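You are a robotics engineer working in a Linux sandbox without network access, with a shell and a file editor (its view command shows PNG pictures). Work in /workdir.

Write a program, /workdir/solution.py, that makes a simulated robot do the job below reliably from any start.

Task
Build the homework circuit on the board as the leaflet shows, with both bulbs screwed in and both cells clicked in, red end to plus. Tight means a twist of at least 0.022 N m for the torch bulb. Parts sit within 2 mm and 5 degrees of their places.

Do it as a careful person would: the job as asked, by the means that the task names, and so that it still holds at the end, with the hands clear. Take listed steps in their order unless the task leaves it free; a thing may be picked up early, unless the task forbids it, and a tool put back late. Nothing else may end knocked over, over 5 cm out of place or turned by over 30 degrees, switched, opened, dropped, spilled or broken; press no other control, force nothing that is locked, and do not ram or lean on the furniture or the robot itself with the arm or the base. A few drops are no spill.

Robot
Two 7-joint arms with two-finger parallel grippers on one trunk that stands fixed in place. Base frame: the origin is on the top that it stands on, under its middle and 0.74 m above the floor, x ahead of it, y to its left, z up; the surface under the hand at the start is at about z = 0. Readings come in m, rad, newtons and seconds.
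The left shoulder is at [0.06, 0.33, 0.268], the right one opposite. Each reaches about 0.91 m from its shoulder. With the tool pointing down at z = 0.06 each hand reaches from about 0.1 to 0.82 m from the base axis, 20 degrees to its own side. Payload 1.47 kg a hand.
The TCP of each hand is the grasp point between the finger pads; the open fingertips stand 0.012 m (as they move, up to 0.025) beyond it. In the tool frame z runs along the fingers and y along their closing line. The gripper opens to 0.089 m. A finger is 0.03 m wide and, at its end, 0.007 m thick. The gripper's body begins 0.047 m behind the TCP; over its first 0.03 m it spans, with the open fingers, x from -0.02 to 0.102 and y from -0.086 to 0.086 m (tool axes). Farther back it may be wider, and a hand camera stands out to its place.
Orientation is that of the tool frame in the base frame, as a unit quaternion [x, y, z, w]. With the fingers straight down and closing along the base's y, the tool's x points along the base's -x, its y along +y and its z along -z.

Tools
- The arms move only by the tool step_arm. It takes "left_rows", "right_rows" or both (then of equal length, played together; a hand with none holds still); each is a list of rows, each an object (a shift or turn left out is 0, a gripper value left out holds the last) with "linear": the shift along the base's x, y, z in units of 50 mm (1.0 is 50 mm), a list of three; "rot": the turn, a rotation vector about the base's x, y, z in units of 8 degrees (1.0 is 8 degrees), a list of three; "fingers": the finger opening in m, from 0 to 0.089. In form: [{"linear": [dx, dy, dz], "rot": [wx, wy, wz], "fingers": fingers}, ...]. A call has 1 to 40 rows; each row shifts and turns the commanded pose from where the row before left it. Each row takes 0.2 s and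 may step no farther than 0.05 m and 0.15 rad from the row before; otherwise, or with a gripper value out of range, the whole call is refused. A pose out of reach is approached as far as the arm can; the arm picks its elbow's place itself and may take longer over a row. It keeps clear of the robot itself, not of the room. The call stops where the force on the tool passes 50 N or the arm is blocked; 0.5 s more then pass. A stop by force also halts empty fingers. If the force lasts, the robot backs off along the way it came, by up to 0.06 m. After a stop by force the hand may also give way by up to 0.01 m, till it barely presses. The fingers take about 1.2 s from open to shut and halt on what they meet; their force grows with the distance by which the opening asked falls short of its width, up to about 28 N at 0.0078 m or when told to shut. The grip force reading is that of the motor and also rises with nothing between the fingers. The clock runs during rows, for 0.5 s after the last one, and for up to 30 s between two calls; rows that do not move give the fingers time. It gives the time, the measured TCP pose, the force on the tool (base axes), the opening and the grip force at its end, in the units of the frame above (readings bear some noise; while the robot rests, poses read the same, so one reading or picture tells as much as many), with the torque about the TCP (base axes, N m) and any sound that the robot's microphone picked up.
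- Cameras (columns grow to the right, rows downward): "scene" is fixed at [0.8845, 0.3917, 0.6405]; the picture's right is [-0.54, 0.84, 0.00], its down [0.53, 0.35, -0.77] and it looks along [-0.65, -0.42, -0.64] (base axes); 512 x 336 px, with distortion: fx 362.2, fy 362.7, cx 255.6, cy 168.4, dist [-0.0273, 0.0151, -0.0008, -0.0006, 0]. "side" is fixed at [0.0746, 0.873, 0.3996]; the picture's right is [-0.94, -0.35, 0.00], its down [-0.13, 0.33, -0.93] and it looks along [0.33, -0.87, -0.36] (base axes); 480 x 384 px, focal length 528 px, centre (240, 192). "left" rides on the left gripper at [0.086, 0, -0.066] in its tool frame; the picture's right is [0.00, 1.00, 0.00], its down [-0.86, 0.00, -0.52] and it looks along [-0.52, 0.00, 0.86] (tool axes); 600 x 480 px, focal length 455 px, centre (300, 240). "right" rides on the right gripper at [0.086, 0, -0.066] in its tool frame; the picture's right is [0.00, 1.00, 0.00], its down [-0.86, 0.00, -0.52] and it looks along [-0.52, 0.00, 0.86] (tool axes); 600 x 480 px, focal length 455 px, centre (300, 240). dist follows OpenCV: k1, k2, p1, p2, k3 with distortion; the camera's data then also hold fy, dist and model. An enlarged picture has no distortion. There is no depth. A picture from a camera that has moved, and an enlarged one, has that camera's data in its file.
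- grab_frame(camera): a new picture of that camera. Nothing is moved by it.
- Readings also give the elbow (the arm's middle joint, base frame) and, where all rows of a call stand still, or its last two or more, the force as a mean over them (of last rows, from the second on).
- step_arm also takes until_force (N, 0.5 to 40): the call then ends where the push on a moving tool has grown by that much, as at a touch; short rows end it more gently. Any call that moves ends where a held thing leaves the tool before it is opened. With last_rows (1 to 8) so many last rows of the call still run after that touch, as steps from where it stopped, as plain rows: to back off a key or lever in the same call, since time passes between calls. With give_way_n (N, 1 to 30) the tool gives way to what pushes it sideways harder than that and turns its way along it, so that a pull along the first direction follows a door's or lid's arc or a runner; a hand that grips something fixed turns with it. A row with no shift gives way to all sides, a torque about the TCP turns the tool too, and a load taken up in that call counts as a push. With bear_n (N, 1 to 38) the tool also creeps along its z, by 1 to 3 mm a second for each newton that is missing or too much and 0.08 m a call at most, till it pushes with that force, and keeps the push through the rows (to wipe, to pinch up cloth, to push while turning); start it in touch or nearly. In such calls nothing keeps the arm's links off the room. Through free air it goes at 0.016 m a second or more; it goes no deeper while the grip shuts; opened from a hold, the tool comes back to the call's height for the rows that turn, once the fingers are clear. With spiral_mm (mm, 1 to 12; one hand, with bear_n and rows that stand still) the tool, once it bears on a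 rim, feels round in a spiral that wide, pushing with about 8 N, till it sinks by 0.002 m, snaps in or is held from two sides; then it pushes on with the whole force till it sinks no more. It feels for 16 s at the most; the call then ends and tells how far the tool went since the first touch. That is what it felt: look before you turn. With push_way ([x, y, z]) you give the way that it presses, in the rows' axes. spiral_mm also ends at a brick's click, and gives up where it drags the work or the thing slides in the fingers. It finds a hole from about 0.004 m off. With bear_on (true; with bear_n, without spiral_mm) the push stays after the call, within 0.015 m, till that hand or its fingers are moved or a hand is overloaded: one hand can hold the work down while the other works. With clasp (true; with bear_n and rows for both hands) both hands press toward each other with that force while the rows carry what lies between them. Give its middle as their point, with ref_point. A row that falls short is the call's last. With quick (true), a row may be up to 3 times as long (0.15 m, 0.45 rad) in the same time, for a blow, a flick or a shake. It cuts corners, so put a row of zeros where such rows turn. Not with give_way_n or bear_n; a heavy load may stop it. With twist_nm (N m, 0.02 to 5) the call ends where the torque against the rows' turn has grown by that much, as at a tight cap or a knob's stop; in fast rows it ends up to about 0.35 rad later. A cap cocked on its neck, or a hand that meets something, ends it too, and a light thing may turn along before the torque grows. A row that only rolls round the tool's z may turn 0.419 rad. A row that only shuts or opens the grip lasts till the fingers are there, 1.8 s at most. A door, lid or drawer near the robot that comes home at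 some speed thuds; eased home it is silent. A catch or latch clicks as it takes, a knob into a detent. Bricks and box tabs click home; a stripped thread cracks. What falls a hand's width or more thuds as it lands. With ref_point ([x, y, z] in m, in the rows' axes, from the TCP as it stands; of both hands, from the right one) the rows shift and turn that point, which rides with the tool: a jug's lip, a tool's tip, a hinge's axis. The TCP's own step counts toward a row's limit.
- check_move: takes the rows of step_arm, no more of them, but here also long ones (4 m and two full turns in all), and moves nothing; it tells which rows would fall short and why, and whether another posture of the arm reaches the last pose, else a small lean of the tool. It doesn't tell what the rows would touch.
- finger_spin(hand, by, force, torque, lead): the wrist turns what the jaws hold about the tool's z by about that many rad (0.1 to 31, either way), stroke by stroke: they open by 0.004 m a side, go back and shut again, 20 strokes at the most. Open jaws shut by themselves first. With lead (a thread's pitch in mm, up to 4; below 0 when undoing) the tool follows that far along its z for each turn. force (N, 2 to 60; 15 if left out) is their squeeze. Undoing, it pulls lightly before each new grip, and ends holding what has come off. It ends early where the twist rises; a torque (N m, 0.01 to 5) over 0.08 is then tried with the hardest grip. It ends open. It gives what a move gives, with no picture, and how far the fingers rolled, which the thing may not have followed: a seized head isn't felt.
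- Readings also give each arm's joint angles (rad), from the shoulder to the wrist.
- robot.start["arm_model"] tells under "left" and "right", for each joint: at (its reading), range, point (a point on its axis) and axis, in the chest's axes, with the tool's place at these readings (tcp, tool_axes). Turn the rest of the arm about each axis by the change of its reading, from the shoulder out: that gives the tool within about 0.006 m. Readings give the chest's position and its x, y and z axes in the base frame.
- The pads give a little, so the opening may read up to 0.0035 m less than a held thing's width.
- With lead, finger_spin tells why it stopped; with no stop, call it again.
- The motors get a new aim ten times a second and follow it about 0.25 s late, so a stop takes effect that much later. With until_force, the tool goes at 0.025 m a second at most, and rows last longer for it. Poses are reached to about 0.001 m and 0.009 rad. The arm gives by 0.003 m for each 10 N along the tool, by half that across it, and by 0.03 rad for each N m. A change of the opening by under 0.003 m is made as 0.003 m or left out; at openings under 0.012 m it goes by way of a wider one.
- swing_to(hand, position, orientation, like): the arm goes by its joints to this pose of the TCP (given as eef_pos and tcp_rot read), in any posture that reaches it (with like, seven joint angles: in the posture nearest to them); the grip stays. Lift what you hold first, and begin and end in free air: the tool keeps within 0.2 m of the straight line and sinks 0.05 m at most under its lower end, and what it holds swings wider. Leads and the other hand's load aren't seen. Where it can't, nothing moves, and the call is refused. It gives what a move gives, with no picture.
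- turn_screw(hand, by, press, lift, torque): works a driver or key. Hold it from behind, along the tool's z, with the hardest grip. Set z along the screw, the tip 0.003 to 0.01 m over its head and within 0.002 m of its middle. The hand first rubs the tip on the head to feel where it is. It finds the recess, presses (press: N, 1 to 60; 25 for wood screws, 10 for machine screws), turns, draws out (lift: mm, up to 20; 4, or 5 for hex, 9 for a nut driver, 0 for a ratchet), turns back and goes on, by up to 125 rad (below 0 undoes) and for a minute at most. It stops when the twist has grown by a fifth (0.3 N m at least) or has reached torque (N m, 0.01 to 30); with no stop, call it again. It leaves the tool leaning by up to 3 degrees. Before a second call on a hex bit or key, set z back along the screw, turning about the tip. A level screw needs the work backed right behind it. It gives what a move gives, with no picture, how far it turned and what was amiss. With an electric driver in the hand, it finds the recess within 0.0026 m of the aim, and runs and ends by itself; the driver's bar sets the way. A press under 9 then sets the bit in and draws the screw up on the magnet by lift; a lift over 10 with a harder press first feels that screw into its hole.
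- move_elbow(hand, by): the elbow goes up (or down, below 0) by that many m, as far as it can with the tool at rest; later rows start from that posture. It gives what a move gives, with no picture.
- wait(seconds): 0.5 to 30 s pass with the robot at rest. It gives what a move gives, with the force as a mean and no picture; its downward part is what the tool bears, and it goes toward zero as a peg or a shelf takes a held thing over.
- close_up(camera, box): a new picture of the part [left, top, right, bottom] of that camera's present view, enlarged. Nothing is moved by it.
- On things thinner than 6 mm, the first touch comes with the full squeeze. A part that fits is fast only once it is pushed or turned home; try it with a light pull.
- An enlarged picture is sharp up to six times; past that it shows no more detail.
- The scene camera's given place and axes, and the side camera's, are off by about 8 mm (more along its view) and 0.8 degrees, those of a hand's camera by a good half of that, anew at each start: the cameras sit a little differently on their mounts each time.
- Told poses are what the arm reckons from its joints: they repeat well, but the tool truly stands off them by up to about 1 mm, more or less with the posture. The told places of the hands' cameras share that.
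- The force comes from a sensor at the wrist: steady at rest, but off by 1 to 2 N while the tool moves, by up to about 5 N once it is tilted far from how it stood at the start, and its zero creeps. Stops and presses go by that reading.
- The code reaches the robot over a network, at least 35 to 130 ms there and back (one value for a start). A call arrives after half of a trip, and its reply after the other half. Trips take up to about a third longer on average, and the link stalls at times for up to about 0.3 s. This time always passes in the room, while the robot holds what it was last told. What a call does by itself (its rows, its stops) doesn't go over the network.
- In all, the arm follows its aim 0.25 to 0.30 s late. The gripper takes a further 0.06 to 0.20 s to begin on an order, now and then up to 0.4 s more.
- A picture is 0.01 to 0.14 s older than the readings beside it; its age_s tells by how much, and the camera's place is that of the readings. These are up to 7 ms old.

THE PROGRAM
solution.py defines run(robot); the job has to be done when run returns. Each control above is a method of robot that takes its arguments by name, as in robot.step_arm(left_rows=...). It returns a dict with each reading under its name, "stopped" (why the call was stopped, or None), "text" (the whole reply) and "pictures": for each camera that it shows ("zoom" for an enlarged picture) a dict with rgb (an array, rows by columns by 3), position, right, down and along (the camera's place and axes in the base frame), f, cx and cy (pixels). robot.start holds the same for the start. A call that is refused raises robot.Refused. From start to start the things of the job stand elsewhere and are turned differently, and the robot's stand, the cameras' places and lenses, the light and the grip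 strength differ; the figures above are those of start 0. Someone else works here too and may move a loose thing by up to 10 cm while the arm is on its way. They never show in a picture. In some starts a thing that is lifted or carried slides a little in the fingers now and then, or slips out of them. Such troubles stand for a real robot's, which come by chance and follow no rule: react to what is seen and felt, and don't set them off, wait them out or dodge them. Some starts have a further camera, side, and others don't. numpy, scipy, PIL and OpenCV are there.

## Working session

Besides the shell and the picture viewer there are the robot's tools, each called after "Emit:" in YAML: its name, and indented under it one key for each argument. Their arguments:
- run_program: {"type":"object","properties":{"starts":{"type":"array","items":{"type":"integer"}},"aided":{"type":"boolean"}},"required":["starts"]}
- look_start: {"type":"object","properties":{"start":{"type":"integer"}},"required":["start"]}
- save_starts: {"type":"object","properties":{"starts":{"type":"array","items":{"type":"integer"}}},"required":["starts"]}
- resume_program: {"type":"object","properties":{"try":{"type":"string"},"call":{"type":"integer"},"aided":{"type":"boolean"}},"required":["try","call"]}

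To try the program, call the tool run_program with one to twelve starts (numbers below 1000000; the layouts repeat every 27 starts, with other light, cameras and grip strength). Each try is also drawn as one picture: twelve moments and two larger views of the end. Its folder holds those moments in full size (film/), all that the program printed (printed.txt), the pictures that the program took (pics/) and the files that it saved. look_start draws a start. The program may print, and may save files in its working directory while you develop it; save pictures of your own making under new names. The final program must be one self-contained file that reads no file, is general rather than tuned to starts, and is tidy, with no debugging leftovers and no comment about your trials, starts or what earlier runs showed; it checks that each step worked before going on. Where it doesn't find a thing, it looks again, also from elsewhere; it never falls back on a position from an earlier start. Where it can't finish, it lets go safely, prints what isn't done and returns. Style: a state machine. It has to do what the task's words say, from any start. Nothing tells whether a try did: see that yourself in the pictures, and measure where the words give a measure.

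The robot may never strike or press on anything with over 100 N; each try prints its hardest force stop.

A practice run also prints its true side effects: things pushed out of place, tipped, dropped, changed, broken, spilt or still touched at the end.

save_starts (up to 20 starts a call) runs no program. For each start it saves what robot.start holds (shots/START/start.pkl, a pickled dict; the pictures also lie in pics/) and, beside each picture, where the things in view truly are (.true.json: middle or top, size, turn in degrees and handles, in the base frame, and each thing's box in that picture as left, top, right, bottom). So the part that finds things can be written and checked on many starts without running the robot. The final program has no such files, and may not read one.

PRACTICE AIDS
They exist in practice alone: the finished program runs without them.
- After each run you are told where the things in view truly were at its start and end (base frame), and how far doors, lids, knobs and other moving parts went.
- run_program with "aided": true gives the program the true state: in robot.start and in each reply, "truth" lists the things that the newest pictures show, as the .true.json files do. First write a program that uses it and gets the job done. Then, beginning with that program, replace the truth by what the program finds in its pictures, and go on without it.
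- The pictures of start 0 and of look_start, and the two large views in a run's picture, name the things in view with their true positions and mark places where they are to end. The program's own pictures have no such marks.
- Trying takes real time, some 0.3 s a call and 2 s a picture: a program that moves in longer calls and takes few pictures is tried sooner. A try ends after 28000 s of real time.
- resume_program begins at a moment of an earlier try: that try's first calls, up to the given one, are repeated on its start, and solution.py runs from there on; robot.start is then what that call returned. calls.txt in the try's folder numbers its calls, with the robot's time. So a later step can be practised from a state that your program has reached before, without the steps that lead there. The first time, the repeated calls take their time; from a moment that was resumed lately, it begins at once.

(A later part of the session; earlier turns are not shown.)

```bash
cd /workdir; cat src/g_room.py
```

```text
# ---------------------------------------------------------------------------------------------------------------------
# What the arms must keep clear of
# ---------------------------------------------------------------------------------------------------------------------

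CLUTTER_TOP = 0.3
UNDER_SHOULDER = 0.18
CELL_SIZE = 0.004
LAYER = 0.006
LAYERS = np.arange(LAYER / 2, CLUTTER_TOP, LAYER)
WOODWORK_TOP = 0.035
BASE_COLUMN = (0.063, 0.27)
BASE_GUARD = (np.array([0.018, 0, 0.057]), np.array([-0.0115, 0, 0.25]), 0.071)
LINK_MARGIN = 0.014
SELF_MARGIN = 0.025
TRUNK_COLUMNS = ((0.065, 0.115), (0.025, 2.0))


def column_distance(points, place, radius, top):
    beside, above = np.linalg.norm(points[..., :2] - place, axis=-1) - radius, points[..., 2] - top
    return np.hypot(np.maximum(beside, 0), np.maximum(above, 0)) + np.minimum(np.maximum(beside, above), 0)


def capsule_distance(points, start, end, radius):
    share = np.clip((points - start) @ (end - start) / ((end - start) @ (end - start)), 0, 1)
    return np.linalg.norm(points - start - share[..., None] * (end - start), axis=-1) - radius


def woodwork(view):
    """Which pixels show wood, and which of them show a lighter wood than the table's."""
    colours = cv2.GaussianBlur(view.colours(), None, 1.0)
    hue, saturation, value = cv2.split(cv2.cvtColor(colours, cv2.COLOR_RGB2HSV))
    wood = likeness(colours, "wood") > 0.5
    if wood.sum() < 1000:
        return wood, wood
    around = cv2.blur(value * wood, (151, 151)) / (cv2.blur(wood.astype(np.float32), (151, 151)) + 1e-3)
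    saturation = saturation * value / (value + 6)
    richer, brighter = saturation - np.median(saturation[wood]), value / np.median(value[wood])
    wood &= (richer > -0.17) & ((richer < 0.06) | (brighter < 1.35))
    wood |= ndimage.binary_opening((abs(hue - 32) < 8) & (abs(richer + 0.08) < 0.09) & (brighter > 1.6), iterations=2)
    return wood, wood & (brighter > 1.25) & (value > 1.15 * around)


class Room:
    """The things on the table: the board and the parts as boxes, all else as heights on a grid.

    Only one arm is busy at a time; the other one keeps to its resting place.
    """

    def __init__(self):
        self.arms, self.parts, self.busy = [], [], None
        self.board = self.origin = self.places = self.heights = self.to_wood = self.field = None
        self.free = self.blocked = self.lighter = None

    def expect(self, board):
        """Takes the table around the board to be full of things, except under the arms' shoulders."""
        self.board = board
        self.origin = np.array([-0.2, board[1, 3] - 0.8])
        self.places = self.origin + np.moveaxis(np.mgrid[:275, :400], 0, -1) * CELL_SIZE
        self.heights = np.full(self.places.shape[:2], CLUTTER_TOP)
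        self.to_wood, self.lighter = np.ones(self.heights.shape), np.zeros(self.heights.shape)
        self.free, self.blocked = np.zeros((2, len(LAYERS), *self.heights.shape), np.int16)
        near_board = abs(self.places[..., 1] - board[1, 3]) < 0.6
        for arm in self.arms:
            offset = self.places - arm.chain.shoulder[:2]
            under = (np.linalg.norm(offset, axis=-1) < 0.2) & (near_board | (offset[..., 0] < 0.1))
            self.heights[under] = UNDER_SHOULDER
        self.measure()

    def columns(self):
        return ([(arm.chain.shoulder[:2], *BASE_COLUMN) for arm in self.arms]
                + [(np.zeros(2), *size) for size in TRUNK_COLUMNS])

    def board_boxes(self):
        plate = Box.between((*-BOARD_HALF, -BOARD_TOP), (*BOARD_HALF, 0))
        return [box.moved(self.board) for box in (plate, *CRADLE_BOXES)]

    def on_board(self, part):
        return part.raised and (abs((inverse(self.board) @ part.pose)[:2, 3]) < BOARD_HALF + 0.01).all()

    def carve(self, views):
        """Lowers the heights wherever a view looks through to the bare table, the board or a part."""
        grid = (self.origin, CELL_SIZE, self.heights.shape)
        known = self.board_boxes() + [box for part in self.parts for box in part.boxes()]
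        for view in views:
            hidden = silhouettes(view, view.fingers(), 0.003)
            wood, lighter = woodwork(view)
            bare = cv2.erode((wood | silhouettes(view, known, 0.005)).astype(np.uint8), np.ones((5, 5))) * ~hidden
            verdict = np.dstack([bare, (bare == 0) & ~hidden]).astype(np.uint8) * 255
            for free, blocked, level in zip(self.free, self.blocked, LAYERS):
                flat = view.plan(verdict, *grid, level) > 128
                free += flat[..., 0]
                blocked += flat[..., 1]
            self.lighter += view.plan(((2 * lighter - wood) * ~hidden).astype(np.float32), *grid, 0.008)
        standing = np.logical_and.accumulate(self.free == 0)
        solid = standing | ((self.free == 0) & (self.blocked >= 3) & ndimage.maximum_filter(standing, (5, 13, 13)))
        heights = (solid * (LAYERS + LAYER / 2)[:, None, None].astype(np.float32)).max(0)
        for place, radius, _ in self.columns():
            heights[np.linalg.norm(self.places - place, axis=-1) < max(radius + 0.025, 0.05)] = 0
        self.heights = np.minimum(self.heights, heights)
        wooden = ndimage.binary_closing((self.lighter > 0) | (self.heights > 0.03), iterations=3)
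        wooden = ndimage.binary_opening(ndimage.binary_fill_holes(wooden), iterations=3)
        self.to_wood = ndimage.distance_transform_edt(~wooden) * CELL_SIZE
        self.measure()

    def measure(self):
        """Tabulates the distance from the heights."""
        levels = np.arange(0, CLUTTER_TOP + 0.1, LAYER)
        squares = np.full((len(levels), *self.heights.shape), 1.0, np.float32)
        for index, level in enumerate(levels[levels < self.heights.max()]):
            beside = cv2.distanceTransform((self.heights <= level + 1e-4).astype(np.uint8), cv2.DIST_L2, 5)
            beside = (np.clip(beside, 0.5, 100) - 0.5) * CELL_SIZE
            above = np.maximum(levels[index:] - level - LAYER, 0).astype(np.float32)
            np.minimum(squares[index:], beside ** 2 + above[:, None, None] ** 2, out=squares[index:])
        self.field = np.sqrt(squares)

    def cells(self, points):
        return np.moveaxis((points[..., :2] - self.origin) / CELL_SIZE, -1, 0)

    def wood_distance(self, points):
        """How far points are, seen from above, from the low wooden things that the heights leave out."""
        return ndimage.map_coordinates(self.to_wood, self.cells(points), order=1, mode="nearest")

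    def clearance(self, centres, radii, ignore=()):
        """How far each ball keeps from the table and from the things on it."""
        levels = centres[..., 2]
        room = ndimage.map_coordinates(self.field, [levels / LAYER, *self.cells(centres)], order=1, mode="nearest")
        room = np.minimum(room, levels)
        low = levels - radii < 0.09
        points = centres[low]
        if len(points):
            near = np.hypot(self.wood_distance(points), np.maximum(points[:, 2] - WOODWORK_TOP, 0))
            near[np.broadcast_to(radii, low.shape)[low] < 0.015] = 1.0
            span = Box.between(points.min(0), points.max(0))
            parts = [part for part in self.parts if part not in ignore and span.distance(part.pose[:3, 3]) < 0.1]
            for box in self.board_boxes() + [box for part in parts for box in part.boxes()]:
                near = np.minimum(near, box.distance(points))
            on_board = apply(inverse(self.board), points)
            among = on_board[:, 2] < 0.025
            near[among] = np.minimum(near[among], column_distance(on_board[among, None], PINS, *PIN_SIZE).min(1))
            room[low] = np.minimum(room[low], near)
        return room - radii

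    def fixed_clearance(self, centres, radii):
        """How far each ball keeps from the arms' bases and from the trunk."""
        return np.min([column_distance(centres, *column) for column in self.columns()], axis=0) - radii

    def guard_clearance(self, tools, gap):
        """By how much the robot's own guard lets the hand take these poses."""
        balls = guard_balls(gap)
        return np.min([capsule_distance(apply(tools, balls[:, :3]) - arm.chain.shoulder * (1, 1, 0), *BASE_GUARD)
                       - balls[:, 3] for arm in self.arms], axis=(0, -1))

    def arm_clearance(self, arm, postures, gap, ignore):
        centres, radii = arm.chain.balls(postures, np.vstack([hand_balls(gap), arm.load]))
        fixed = self.fixed_clearance(centres, radii + LINK_MARGIN * (radii > 0.04))[:, UPPER_ARM.stop:]
        room = np.min([self.clearance(centres, radii, ignore).min(1), fixed.min(1),
                       self.guard_clearance(arm.chain.tool_pose(postures), gap)], axis=0)
        pairs = [(centres[:, LOWER_ARM], radii[LOWER_ARM], centres[:, UPPER_ARM], radii[UPPER_ARM])]
        pairs += [(centres, radii, *other.chain.balls(other.rest[None], hand_balls(other.gap)[::3]))
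                  for other in self.arms if other is not arm]
        for a, a_radii, b, b_radii in pairs:
            squares = (a * a).sum(-1)[..., None] + (b * b).sum(-1)[:, None] - 2 * a @ np.swapaxes(b, 1, 2)
            room = np.minimum(room, (np.sqrt(np.maximum(squares, 0)) - a_radii[:, None] - b_radii).min((1, 2))
                              - SELF_MARGIN)
        return room
```

```bash
cd /workdir; cat src/i_plan.py
```

```text
# ---------------------------------------------------------------------------------------------------------------------
# Choosing how to move a part
# ---------------------------------------------------------------------------------------------------------------------

HOVER = 0.055
FINGER_ROOM = 0.0045
TIGHT_FINGER_ROOM = 0.0028
EASY = 4.0
TIGHT = 0.0008
SQUARE_YAWS = (0, 90, 180, 270)
TOPPLE = 25 * DEG
STEEPEST = 67 * DEG


@dataclass(frozen=True)
class Grip:
    """A way to take a lying part: the hand's yaw against it and its lean, in degrees, and how far it is off the middle.

    At a yaw of 0 or 180 the pads meet the part's sides, at 90 or 270 its ends; other yaws serve in narrow places.
    A shallow grip keeps the fingertips above the rack's pegs or the board's pins.
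    """
    yaw: int
    lean: int = 0
    offset: float = 0.0
    shallow: bool = False
    room: float = FINGER_ROOM

    @property
    def askew(self):
        return self.yaw % 90 != 0

    def footprint(self, part):
        return part.bed @ turn(z=self.yaw * DEG)

    def span(self, part):
        """From where to where the part reaches along the fingers' closing line."""
        across = apply(inverse(self.footprint(part)), part.body())[:, 1]
        return np.array([across.min(), across.max()])

    def width(self, part):
        return np.ptp(self.span(part))

    def least_width(self, part):
        """The part's width once it has settled between the pads."""
        return (Grip(0) if self.askew else self).width(part)

    def opening(self, part):
        return self.width(part) + 2 * self.room

    def tool(self, part):
        """The tool pose that puts the pads on the part, with the fingertips just clear of what it lies on."""
        lean = self.lean * DEG
        depth = 0.0062 if self.lean else 0.0042
        if self.shallow:
            depth = 0.0006 if part.kind in ROUND else -0.0035
        pad_x = -0.0107 * np.clip(self.lean / 35, -1, 1)
        pad_z = fingertip(self.width(part)) - (depth - (0.0155 - abs(pad_x)) * abs(np.sin(lean))) / np.cos(lean)
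        return (self.footprint(part) @ shift(self.offset, self.span(part).mean()) @ turn(y=lean) @ TOOL_DOWN
                @ shift(-pad_x, 0, -pad_z))

    def suits(self, part):
        """Whether the pads reach far enough over the part to hold it, and keep off a switch's button."""
        if part.kind == "switch" and abs(self.footprint(part)[:3, 1] @ part.pose[:3, 2]) > 0.1:
            return False
        if self.shallow:
            return part.kind != "bulb" or self.yaw % 180 == 0
        if self.yaw % 180 == 0 and part.kind != "bulb" and not part.tipped:
            return True
        x, _, z = (inverse(self.tool(part)) @ part.pose)[:3, 3]
        return min(0.0155 - abs(x), fingertip(self.width(part)) - z) > (0.002 if part.kind in ROUND else -0.003)

    def cost(self):
        return 0.5 * (self.yaw % 180 != 0) + self.shallow + 60 * abs(self.offset) + 0.025 * abs(self.lean)

    def fits_slot(self, part):
        """Whether a part taken this way can go straight to its place."""
        if self.yaw % 180 or self.shallow or part.tipped or abs(self.offset) > 0.008:
            return False
        return {"bulb": self.lean >= 50, "cell": self.lean == 0}.get(part.kind, True)


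def combine(yaws, leans, offsets=(0.0,), **options):
    return [Grip(*choice, **options) for choice in itertools.product(yaws, leans, offsets)]


def tight_grips(part, yaws):
    """Grips for narrow places."""
    leans, offsets = (0, 12, -12, 24, -24, 36, -36, 50, -50), (0.0, 0.004, -0.004, 0.007, -0.007, 0.011, -0.011)
    found = combine(yaws, leans, offsets, room=TIGHT_FINGER_ROOM)
    found += combine([yaw for yaw in yaws if yaw % 90 == 0], (0,), offsets, room=TIGHT_FINGER_ROOM, shallow=True)
    if part.kind != "bulb" and not part.tipped:
        found += combine((0, 180), leans, (0.015, -0.015, 0.02, -0.02), room=TIGHT_FINGER_ROOM)
    return [grip for grip in found if grip.suits(part)]


def square_grips(part):
    sides, ends, leans = (0, 180), (90, 270), (0, 15, -15, 30, -30)
    if part.kind == "bulb":
        found = combine(sides, leans) + combine(sides, (0,), (0.009, -0.009)) + combine((180,), (55, 50, 60))
    else:
        found = combine(sides, leans, (0.0, 0.006, -0.006, 0.014, -0.014))
    found += combine(ends, leans) + combine(ends, (0,), (0.006, -0.006, 0.011, -0.011))
    if part.raised:
        found += combine(sides, (0,), (0.0, 0.007, -0.007), shallow=True)
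    return sorted(found, key=Grip.cost)


def righting_ways(part):
    """The poses on the table from which a tipped part topples the right way up, or from its top onto a side."""
    for lying in LYINGS[part.kind][3:5] if part.lying[2, 2] < -0.5 else LYINGS[part.kind][:1]:
        roll = rotation_vector(lying @ inverse(part.lying))
        yield resting(part.kind, turn(*(roll - TOPPLE * unit(roll))) @ part.lying)


def can_lay(grip, part, pose):
    """Whether the hand keeps above the table when it brings a part into this pose."""
    tool, balls = pose @ inverse(part.pose) @ grip.tool(part), hand_balls(grip.opening(part))
    return -tool[2, 2] > np.cos(STEEPEST) and (apply(tool, balls[:, :3])[:, 2] - balls[:, 3]).min() > 2 * TIGHT


def fingertips_at(place, gap, yaw, lean=0.0):
    """The tool pose that has the fingers' ends at a place, or their lower edge if they lean."""
    return shift(*place) @ turn(z=yaw) @ turn(y=lean) @ TOOL_DOWN @ shift(0.0155 * np.sign(lean), 0, -fingertip(gap))


@dataclass
class Stance:
    """A clear tool pose, the straight way up from it, and the posture at the top of that way."""
    tool: np.ndarray
    way: np.ndarray
    hover: np.ndarray
    cost: float


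@dataclass
class Move:
    """A part's way to its slot, or to a free spot on the table if there is no slot."""
    arm: Arm
    part: Part
    grip: Grip
    pick: Stance
    goal: np.ndarray
    place: Stance
    slot: Slot = None

    @property
    def cost(self):
        return self.pick.cost + self.place.cost + min(self.grip.cost(), 1.0)


def pick_total(pick):
    _, grip, stance = pick
    return stance.cost + grip.cost()


class Planner:
    def __init__(self, room):
        self.room = room
        self.failures = []

    @contextmanager
    def attempt(self, tool):
        """Counts a tool pose as failed, so that other ones are preferred, unless the block runs to its end."""
        self.failures.append(tool)
        yield
        self.failures.pop()

    def failed(self, tool):
        """What earlier failures at or near a tool pose count against it."""
        return sum(3 * close_to(tool, failure, 0.005, 12 * DEG) + close_to(tool, failure, 0.025, 25 * DEG)
                   for failure in self.failures)

    def hand_cost(self, tool, gap, ignore):
        """What it costs to have the hand at a pose: nothing in the open, and None where it would touch."""
        balls = hand_balls(gap)
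        centres, radii = apply(tool, balls[:, :3]), balls[:, 3]
        room = np.minimum(self.room.clearance(centres, radii, ignore), self.room.fixed_clearance(centres, radii))
        body = radii > 0.015
        if min(room.min(), self.room.guard_clearance(tool, gap)) < TIGHT or room[body].min() < 0.004:
            return None
        return 100 * max(0.025 - room[body].min(), 0) + 400 * max(0.003 - room.min(), 0) + self.failed(tool)

    def pick_cost(self, part, grip):
        """What a grip risks beyond the hand's cost, above all by fingertips that may come down on low woodwork."""
        tips = finger_ends(grip.tool(part), grip.opening(part))
        near = np.interp(self.room.wood_distance(tips), (0.002, 0.014), (1, 0)) * (tips[:, 2] < 0.022)
        return 2 * grip.askew + (0 if grip.shallow and part.raised else 3 * near.max() + 10 * near.mean())

    def stance(self, arm, tool, gap, ignore, may_slant=False):
        cost = self.hand_cost(tool, gap, ignore)
        found = cost is not None and arm.best_posture(tool, gap, TIGHT, ignore)
        if not found:
            return None
        for slant in (0, 1) if may_slant else (0,):
            way = HOVER * np.append(-slant * tool[:2, 2], 1)
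            postures = arm.chain.along(found[0], [shift(*share * way) @ tool for share in (0.25, 0.5, 0.75, 1)])
            room = arm.clearance(postures, gap, ignore)
            if len(postures) == 5 and room.min() >= TIGHT:
                awkward = arm.chain.strain(postures).max() + np.linalg.norm(postures[-1] - postures[0])
                return Stance(tool, way, postures[-1], cost + awkward + 0.3 * slant + 120 * max(0.015 - room[-1], 0))
        return None

    def picks(self, part, grips):
        for grip, arm in itertools.product(grips, self.room.arms):
            stance = self.stance(arm, grip.tool(part), grip.opening(part), (part,), may_slant=True)
            if stance:
                stance.cost += self.pick_cost(part, grip)
                yield arm, grip, stance

    def seats(self, slot):
        """The poses in which a part fills a slot."""
        seat = self.room.board @ slot.pose
        if slot.kind == "bulb":
            return [seat @ turn(x=roll) for roll in np.arange(0, 360, 20) * DEG]
        return [seat] if slot.kind == "cell" else [seat, seat @ turn(z=np.pi)]

    def placing(self, arm, part, hold, gap, slot):
        """The best (seat, stance) for putting a held part into a slot, or None."""
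        stances = [(seat, self.stance(arm, shift(z=slot.entry) @ seat @ inverse(hold), gap, (part,)))
                   for seat in self.seats(slot)]
        return min((item for item in stances if item[1]), key=lambda item: item[1].cost, default=None)

    def direct(self, part, slot, placings=None):
        """The best move that takes a part straight to its slot, or None."""
        best, placings = None, {} if placings is None else placings
        for arm, grip, pick in self.picks(part, [grip for grip in square_grips(part) if grip.fits_slot(part)]):
            if best and best.cost < min(grip.cost(), 1.0) + 0.7:
                break
            if (arm, grip) not in placings:
                hold = inverse(pick.tool) @ part.pose
                placings[arm, grip] = self.placing(arm, part, hold, grip.opening(part), slot)
            if placings[arm, grip]:
                move = Move(arm, part, grip, pick, *placings[arm, grip], slot)
                best = move if best is None or move.cost < best.cost else best
        return best

    def free_spots(self, part):
        """Roomy places on the table, those on the part's way to the board first."""
        middle = self.room.board[:3, 3]
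        spots = np.array([(x, middle[1] + y, 0.015)
                          for x in np.arange(0.1, 0.5, 0.02) for y in np.arange(-0.44, 0.45, 0.02)])
        ring = [beside(spots, bearing, 0.03, 0) for bearing in np.arange(0, 360, 30) * DEG]
        room = self.room.clearance(np.stack([spots, *ring], 1), 0.0, (part,)).min(1)
        body = self.room.fixed_clearance(spots + (0, 0, 0.077), 0.0)
        spots = spots[(room > 0.012) & (body > 0.08) & (self.room.wood_distance(spots) > 0.04)]
        costs = np.linalg.norm(spots - middle, axis=1) + 0.4 * np.linalg.norm(spots - part.pose[:3, 3], axis=1)
        chosen = []
        for spot in spots[costs.argsort()]:
            if all(np.linalg.norm(spot - other) > 0.05 for other in chosen):
                chosen.append(spot)
        return chosen[:16]

    def onward_cost(self, part, slot, placings):
        """What it will cost to take a part from a free spot: to its slot, or to be righted."""
        if part.tipped:
            grips = [grip for grip in combine(SQUARE_YAWS, (0, -24), (-0.007,))
                     if any(can_lay(grip, part, way) for way in righting_ways(part))]
            return min(map(pick_total, self.picks(part, grips)), default=np.inf)
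        move = self.direct(part, slot, placings)
        return move.cost if move else np.inf

    def by_way_of_table(self, part, slot, picks, way):
        """The best move that lays a part this way on a free spot, and what it costs with the move after it."""
        best, placings = (None, np.inf), {}
        for spot in self.free_spots(part) if picks else ():
            for yaw in np.arange(0, 360, 30) * DEG:
                laid = Part(part.kind, shift(*spot[:2]) @ turn(z=yaw) @ way)
                moves = [Move(arm, part, grip, pick, laid.pose, place) for arm, grip, pick in picks
                         for place in [self.stance(arm, laid.pose @ inverse(part.pose) @ pick.tool,
                                                   grip.opening(part), (part,))] if place]
                move = min(moves, key=lambda move: move.cost, default=None)
                if move and move.cost < best[1]:
                    cost = move.cost + self.onward_cost(Part(part.kind, laid.flattened()), slot, placings)
                    best = (move, cost) if cost < best[1] else best
            if best[0] and best[1] < best[0].pick.cost + EASY * (1 + part.tipped):
                break
        return best

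    def easiest_picks(self, part, grips):
        """Each arm's best picks with these grips, no two of them turned alike."""
        costs = [self.hand_cost(grip.tool(part), grip.opening(part), (part,)) for grip in grips]
        rated = sorted(((cost + self.pick_cost(part, grip) + grip.cost(), grip)
                        for cost, grip in zip(costs, grips) if cost is not None), key=lambda item: item[0])
        best = {}
        for pick in sorted(itertools.islice(self.picks(part, [grip for _, grip in rated]), 40), key=pick_total):
            arm, grip, _ = pick
            best.setdefault((arm, grip.yaw, grip.lean), pick)
        return [pick for arm in self.room.arms for pick in [pick for pick in best.values() if pick[0] is arm][:3]]

    def righting(self, part, slot):
        """The best (move, cost) that rolls a tipped part toward the right way up."""
        grips = tight_grips(part, SQUARE_YAWS)
        return min((self.by_way_of_table(
            part, slot, self.easiest_picks(part, [grip for grip in grips if can_lay(grip, part, way)]), way)
            for way in righting_ways(part)), key=lambda item: item[1])

    def relocation(self, part, slot):
        """The best (move, cost) by way of the table. A tipped part is rolled on the way, if there is room for it."""
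        if part.tipped:
            rolled = self.righting(part, slot)
            if rolled[0]:
                return rolled
        grips = [] if part.tipped else [grip for grip in square_grips(part) if abs(grip.lean) <= 30]
        picks = self.easiest_picks(part, grips)
        if min(map(pick_total, picks), default=np.inf) > EASY:
            picks += self.easiest_picks(part, tight_grips(part, range(0, 360, 15)))
        return self.by_way_of_table(part, slot, picks, part.laying())

    def from_above(self, place, gap, yaws, part):
        """The best (arm, stance) that has the fingertips at a place on a part, pointing down, or None."""
        tools = [fingertips_at(place, gap, yaw) for yaw in yaws]
        found = [(arm, self.stance(arm, tool, gap, (part,))) for arm in self.room.arms for tool in tools]
        return min((item for item in found if item[1]), default=None,
                   key=lambda item: item[1].cost + 0.5 * item[0].effort(item[1].hover))

    def plan(self, parts, slot):
        """The next move toward filling a slot with one of these parts, or None."""
        moves = [move for move in (self.direct(part, slot) for part in parts) if move]
        best = min(moves, key=lambda move: move.cost, default=None)
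        if best and best.cost < EASY:
            return best
        for part in parts:
            detour, cost = self.relocation(part, slot)
            if detour and (best is None or cost + 1.0 < best.cost):
                return detour
        return best
```

```bash
cd /workdir; cat src/k_job.py
```

```text
# ---------------------------------------------------------------------------------------------------------------------
# The job
# ---------------------------------------------------------------------------------------------------------------------

START_HEIGHT = 0.36
ABOVE_SEAT = 0.015
LOWEST_ENTRY = {"cell": -0.002, "bulb": 0.001}
TOUCH = 4.0
SHOVE_FORCE = 8.0
HARD_PICK = 9.0
CELL_PUSHES = (20.0, 40.0)
BULB_TWIST = 0.06
BULB_PITCH_MM = 1.8
MOST_SETBACKS = 14
NUMERICAL_ERRORS = (ValueError, cv2.error)


class Job:
    """A state machine: each state is a method that returns the next state, or raises Trouble to get to recover."""

    def __init__(self, robot):
        self.room = Room()
        self.arms = [Arm(robot, hand, self.room) for hand in ("left", "right")]
        self.scout = Scout(robot, self.room)
        self.planner = Planner(self.room)
        self.slots = circuit()
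        self.slot = self.move = self.hold = self.seat = self.last_seen = None
        self.surveyed = False
        self.setbacks = self.misses = self.inspections = 0

    def run(self):
        state = self.get_bearings
        while state:
            try:
                state = state()
            except (Trouble, *NUMERICAL_ERRORS) as trouble:
                print(f"{state.__name__}: {trouble}")
                self.setbacks += 1
                state = self.recover if self.setbacks < 2 * MOST_SETBACKS else None
        for slot in self.slots:
            if not slot.done:
                print(f"not done: {slot}")

    @property
    def arm(self):
        return self.room.busy

    def loose(self):
        placed = [slot.part for slot in self.slots]
        return [part for part in self.room.parts if part not in placed]

    def clearing(self, part):
        """A move that takes a part out of the way, or None."""
        slot = next(slot for slot in self.slots if slot.kind == part.kind and not slot.part)
        return self.planner.relocation(part, slot)[0]

    def or_shove(self, move, parts):
        """The move, or a shove of one of the parts if there is no move or only a hard one."""
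        if move and move.pick.cost < HARD_PICK:
            return move
        return next(filter(None, (find_shove(self.planner, part) for part in parts)), move)

    def next_move(self):
        """A move that takes up what has fallen onto the board, or else one toward filling the slot, or None."""
        strays = [part for part in self.loose() if self.room.on_board(part)]
        for part in strays:
            move = self.planner.plan([part], self.slot) if part.kind == self.slot.kind else self.clearing(part)
            move = self.or_shove(move, [part])
            if move:
                return move
        parts = [part for part in self.loose() if part.kind == self.slot.kind and part not in strays]
        return self.or_shove(self.planner.plan(parts, self.slot), parts)

    def lose(self, part):
        """Forgets where a part is, and begins the search for it there."""
        if part in self.room.parts:
            self.room.parts.remove(part)
        if self.slot.part is part:
            self.slot.part = None
        self.last_seen = part.pose[:3, 3] * (1, 1, 0)
        self.setbacks += 1
        return self.search

    def holds(self):
        return self.arm.gap > self.move.grip.least_width(self.move.part) - 0.004

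    def let_go(self, pose):
        arm, part = self.arm, self.move.part
        arm.set_fingers(self.move.grip.opening(part))
        part.pose, self.hold, arm.load = pose, None, NO_LOAD
        self.room.parts.append(part)
        arm.back_off(self.move.place.way)

    def above_seat(self):
        return (self.arm.tool @ self.hold)[2, 3] - self.seat[2, 3]

    def sits(self, slot, views, above=0.0):
        """Whether the views show a part in the slot, no higher than this above its final pose."""
        height = self.scout.height_in(slot, views)
        return height is not None and height < above + 0.0025

    def hover_over(self, place, gap, yaws):
        """Takes the fingers straight above a place on the slot's part, and gives the tool pose at that place."""
        found = self.planner.from_above(place, gap, yaws, self.slot.part)
        if found is None:
            raise Trouble(f"no hand gets to {self.slot} from above")
        arm, stance = found
        arm.set_fingers(gap)
        with self.planner.attempt(stance.tool):
            arm.travel(stance.hover)
        return stance.tool

    # States: finding out what is where

    def get_bearings(self):
        for arm in self.arms:
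            aside = 0.08 * np.sign(arm.chain.shoulder[1]) * (self.setbacks > 0)
            if not arm.line(shift(y=aside, z=max(START_HEIGHT - arm.tool[2, 3], 0)) @ arm.aim, stride=0.03):
                raise Trouble(f"the {arm.hand} arm did not rise")
            arm.rest = arm.posture
        board = self.scout.rough_board()
        if board is None:
            raise Trouble("no camera shows the board")
        self.room.expect(board)
        for arm in self.arms:
            arm.find_rest()
        return self.survey

    def survey(self):
        views = self.scout.calibrate_from_afar() + self.scout.sweep(0)
        self.room.carve(views)
        self.scout.calibrate_closely()
        self.scout.complete(views, 1, tumbled=False)
        self.room.expect(self.room.board)
        self.room.carve(views)
        self.surveyed, self.setbacks = True, 0
        return self.choose

    def search(self):
        slot, views = self.slot, self.scout.circle(self.last_seen)
        if slot.part is None and slot.kind in self.scout.missing() and self.sits(slot, views, slot.entry):
            slot.part = Part(slot.kind, shift(z=slot.entry) @ self.room.board @ slot.pose)
            self.room.parts.append(slot.part)
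        if not self.scout.complete(views, 0, tumbled=True):
            print(f"not found: {', '.join(self.scout.missing())}")
            self.setbacks += 4
        return self.choose

    def choose(self):
        waiting = [slot for slot in self.slots if not slot.done]
        if self.setbacks >= MOST_SETBACKS:
            print("giving up after too many setbacks in a row")
            return self.finish
        if not waiting:
            return self.inspect
        for self.slot in (slot for slot in waiting if slot.step == waiting[0].step):
            if self.slot.part:
                return self.fasten()
            self.move = self.next_move()
            if self.move:
                return self.shove if isinstance(self.move, Shove) else self.approach
        return self.make_room

    def make_room(self):
        """Takes a neighbour away from a part that no hand gets at, or else looks at that place afresh."""
        print(f"there is no way yet to fill {self.slot}")
        self.setbacks += 1
        wanted = [part for part in self.loose() if part.kind == self.slot.kind]
        for part, other in itertools.product(wanted, self.loose()):
            if other is not part and np.linalg.norm((other.pose - part.pose)[:3, 3]) < 0.07:
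                self.move = self.clearing(other)
                if self.move:
                    return self.approach
        if wanted:
            self.room.carve(self.scout.circle(wanted[0].pose[:3, 3], 0.06))
            return self.choose if self.setbacks % 3 else self.lose(wanted[0])
        self.last_seen = self.room.board[:3, 3]
        return self.search

    # States: moving a part

    def shove(self):
        arm, start, presses = self.move.arm, self.move.start, self.move.presses
        arm.set_fingers(0.0)
        self.planner.failures.append(start.tool)
        arm.travel(start.hover)
        if arm.lower(shift(z=0.004) @ start.tool, TOUCH):
            if not arm.lower(shift(z=-0.004 * presses) @ start.tool, TOUCH, stride=0.001) and presses:
                arm.lift(-0.001)
            arm.lower(shift(*self.move.stroke) @ arm.aim, SHOVE_FORCE, stride=0.002)
        arm.back_off(start.way)
        return self.lose(self.move.part)

    def approach(self):
        arm, part, grip = self.move.arm, self.move.part, self.move.grip
        arm.set_fingers(grip.opening(part))
        with self.planner.attempt(self.move.pick.tool):
            arm.travel(self.move.pick.hover)
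        spread = level_spread(part.pose) if part.lies_flat() else level_spread(part.pose, 0.004, 0.0005, 0.005)
        pose = self.scout.part_in(arm.look(), part, part.pose, spread)
        if pose is None:
            print(f"the {part.kind} is not where it was")
            self.planner.failures.append(self.move.pick.tool)
            return self.lose(part)
        part.pose = pose
        if self.planner.stance(arm, grip.tool(part), grip.opening(part), (part,), may_slant=True) is None:
            raise Trouble(f"there is no room for the fingers at the {part.kind}")
        return self.grasp

    def grasp(self):
        arm, part, grip = self.arm, self.move.part, self.move.grip
        tool, way = grip.tool(part), self.move.pick.way
        down = arm.line(shift(*way) @ tool, stride=0.005) and arm.lower(tool, TOUCH)
        if not down and close_to(arm.tool, tool, 0.0015, 3 * DEG):
            down = arm.lift(0.0003)
        if down:
            arm.set_fingers(grip.least_width(part) - (0.006 if part.kind == "bulb" else 0.012))
        if not (down and self.holds() and arm.gap < grip.width(part) + 0.001):
            print(f"the fingers did not get hold of the {part.kind}")
            self.planner.failures.append(tool)
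            arm.set_fingers(grip.opening(part))
            arm.back_off(way)
            return self.lose(part)
        self.hold = inverse(tool) @ part.pose
        self.hold[[0, 2], 3] = (inverse(arm.look().tool) @ part.pose)[[0, 2], 3]
        self.room.parts.remove(part)
        arm.load, self.misses = covering_balls(part.kind, self.hold), 0
        if not (arm.back_off(way) and self.holds()):
            raise Trouble(f"the {part.kind} did not come up with the hand: {arm.reply['stopped']}")
        return self.carry

    def carry(self):
        self.arm.travel(self.move.place.hover)
        if not self.holds():
            raise Trouble(f"the {self.move.part.kind} has left the fingers")
        return self.align if self.move.slot else self.lay_down

    def lay_down(self):
        arm, part = self.arm, self.move.part
        tool = self.move.goal @ inverse(self.hold)
        if arm.lower(shift(z=0.01) @ tool, TOUCH):
            arm.lower(shift(z=-0.004) @ tool, TOUCH, stride=0.001)
        if not self.holds() or arm.tool[2, 3] > tool[2, 3] + 0.012:
            raise Trouble(f"the {part.kind} did not get down to the table")
        self.let_go(self.move.goal)
        if self.move.grip.askew or not part.lies_flat():
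            return self.lose(part)
        self.setbacks += 1
        return self.choose

    def align(self):
        arm, kind, gripped = self.arm, self.move.part.kind, self.hold
        on_board = inverse(self.room.board) @ self.move.goal
        for height in (ABOVE_SEAT + 0.005, ABOVE_SEAT):
            view = arm.look()
            self.hold = hold_in(view, kind, gripped)
            fit = self.scout.board_in(view, [Part(kind, view.tool @ self.hold)])
            self.seat = (fit.pose if fit else self.room.board) @ on_board
            goal = shift(z=height + self.slot.entry) @ self.seat @ inverse(self.hold)
            if not arm.lower(goal if height > ABOVE_SEAT else goal @ inverse(view.tool) @ arm.aim, TOUCH):
                raise Trouble(f"the {kind} did not get above its place: {arm.reply['stopped']}")
        return self.insert

    def insert(self):
        arm, part, slot = self.arm, self.move.part, self.slot
        arm.lower(shift(z=-ABOVE_SEAT - 0.003) @ arm.aim, TOUCH, stride=0.001)
        if self.holds() and self.above_seat() > slot.entry + 0.002:
            arm.step([{}] * 3, bear_n=6, spiral_mm=4 + self.misses, push_way=[0, 0, -1])
            arm.aim = arm.tool
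            if self.above_seat() < LOWEST_ENTRY.get(part.kind, -np.inf):
                raise Trouble(f"the {part.kind} went down beside its place")
        if not self.holds() or self.above_seat() > max(slot.entry + 0.0025, PIN_SIZE[1] / 2):
            raise Trouble(f"the {part.kind} did not go into its place")
        slot.part = part
        self.let_go(shift(z=slot.entry) @ self.move.goal)
        return self.fasten()

    # States: making a part fast and checking it

    def fasten(self):
        return {"cell": self.press, "bulb": self.screw}.get(self.slot.kind, self.check)

    def press(self):
        cell, seat = self.slot.part, self.room.board @ self.slot.pose
        tool = self.hover_over(seat[:3, 3] + (0, 0, CELL_RADIUS), 0.0, heading(seat) + np.array([0, np.pi]))
        arm = self.arm
        if arm.lower(shift(z=self.slot.entry + 0.005) @ tool, TOUCH):
            for push in CELL_PUSHES:
                arm.lower(shift(z=-0.016) @ tool, push, stride=0.001)
                if "snap" in arm.reply["text"]:
                    break
        height = (arm.tool - tool)[2, 3]
        arm.lift(HOVER - height)
        arm.set_fingers(0.03)
        if not -0.005 < height < self.slot.entry / 2:
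            print("the cell did not click in")
            return self.lose(cell)
        cell.pose = seat
        return self.check

    def screw(self):
        bulb, seat = self.slot.part, self.room.board @ self.slot.pose
        tool = self.hover_over(bulb.pose[:3, 3] - (0, 0, 0.004), 2 * (GLASS_RADIUS + FINGER_ROOM),
                               np.arange(0, 360, 20) * DEG)
        arm = self.arm
        if not arm.lower(tool, TOUCH):
            print("the fingers did not get round the bulb")
            arm.rise()
            return self.lose(bulb)
        stopped = None
        for _ in range(2):
            stopped = stopped or arm.call("finger_spin", hand=arm.hand, by=16, force=20, torque=BULB_TWIST,
                                          lead=BULB_PITCH_MM)
        arm.aim = arm.tool
        arm.lift(HOVER)
        if "twist" not in (stopped or ""):
            print(f"the bulb did not get tight: {stopped}")
            return self.lose(bulb)
        bulb.pose = seat
        return self.check

    def check(self):
        slot = self.slot
        if self.sits(slot, [self.arm.look()]) or self.sits(slot, self.scout.circle(slot.part.pose[:3, 3])):
            slot.done, self.setbacks = True, 0
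            return self.choose
        print(f"{slot} does not sit right")
        return self.lose(slot.part)

    def inspect(self):
        """Looks the whole circuit over, and takes up again what is no longer in its place."""
        self.inspections += 1
        views = self.scout.circle(self.room.board[:3, 3])
        for slot in self.slots:
            slot.done = self.sits(slot, views)
        return self.finish if self.inspections > 2 or all(slot.done for slot in self.slots) else self.choose

    # States: mishaps and the end

    def recover(self):
        if not self.surveyed:
            self.room.busy = None
            return self.get_bearings if self.setbacks < 4 else None
        if self.hold is None:
            if self.arm:
                self.arm.rise()
            return self.choose
        arm, part = self.arm, self.move.part
        if not self.holds():
            print(f"the {part.kind} has slipped out of the fingers")
            part.pose, self.hold, arm.load = arm.tool @ self.hold, None, NO_LOAD
            arm.rise()
            return self.lose(part)
        arm.lift(0.03 * (arm.tool[2, 3] < AMONG_PARTS))
        self.misses += 1
        return self.carry if self.misses < 2 else self.put_aside if self.misses < 6 else self.let_down

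    def put_aside(self):
        """Takes a held part to a free spot, or else back to where it came from, to be gripped anew."""
        move = self.move
        self.planner.failures += [move.pick.tool, move.place.tool]
        back = Move(move.arm, move.part, move.grip, move.pick, move.part.pose, move.pick)
        picks = [(move.arm, move.grip, move.pick)]
        self.move = self.planner.by_way_of_table(move.part, self.slot, picks, move.part.laying())[0] or back
        return self.carry

    def let_down(self):
        """Sets a held part down below the hand, when it can be taken nowhere else."""
        self.arm.lower(shift(z=-self.arm.tool[2, 3]) @ self.arm.aim, TOUCH, stride=0.01)
        self.let_go(self.arm.tool @ self.hold)
        return self.lose(self.move.part)

    def finish(self):
        for arm in self.arms:
            arm.park()


def run(robot):
    Job(robot).run()
```

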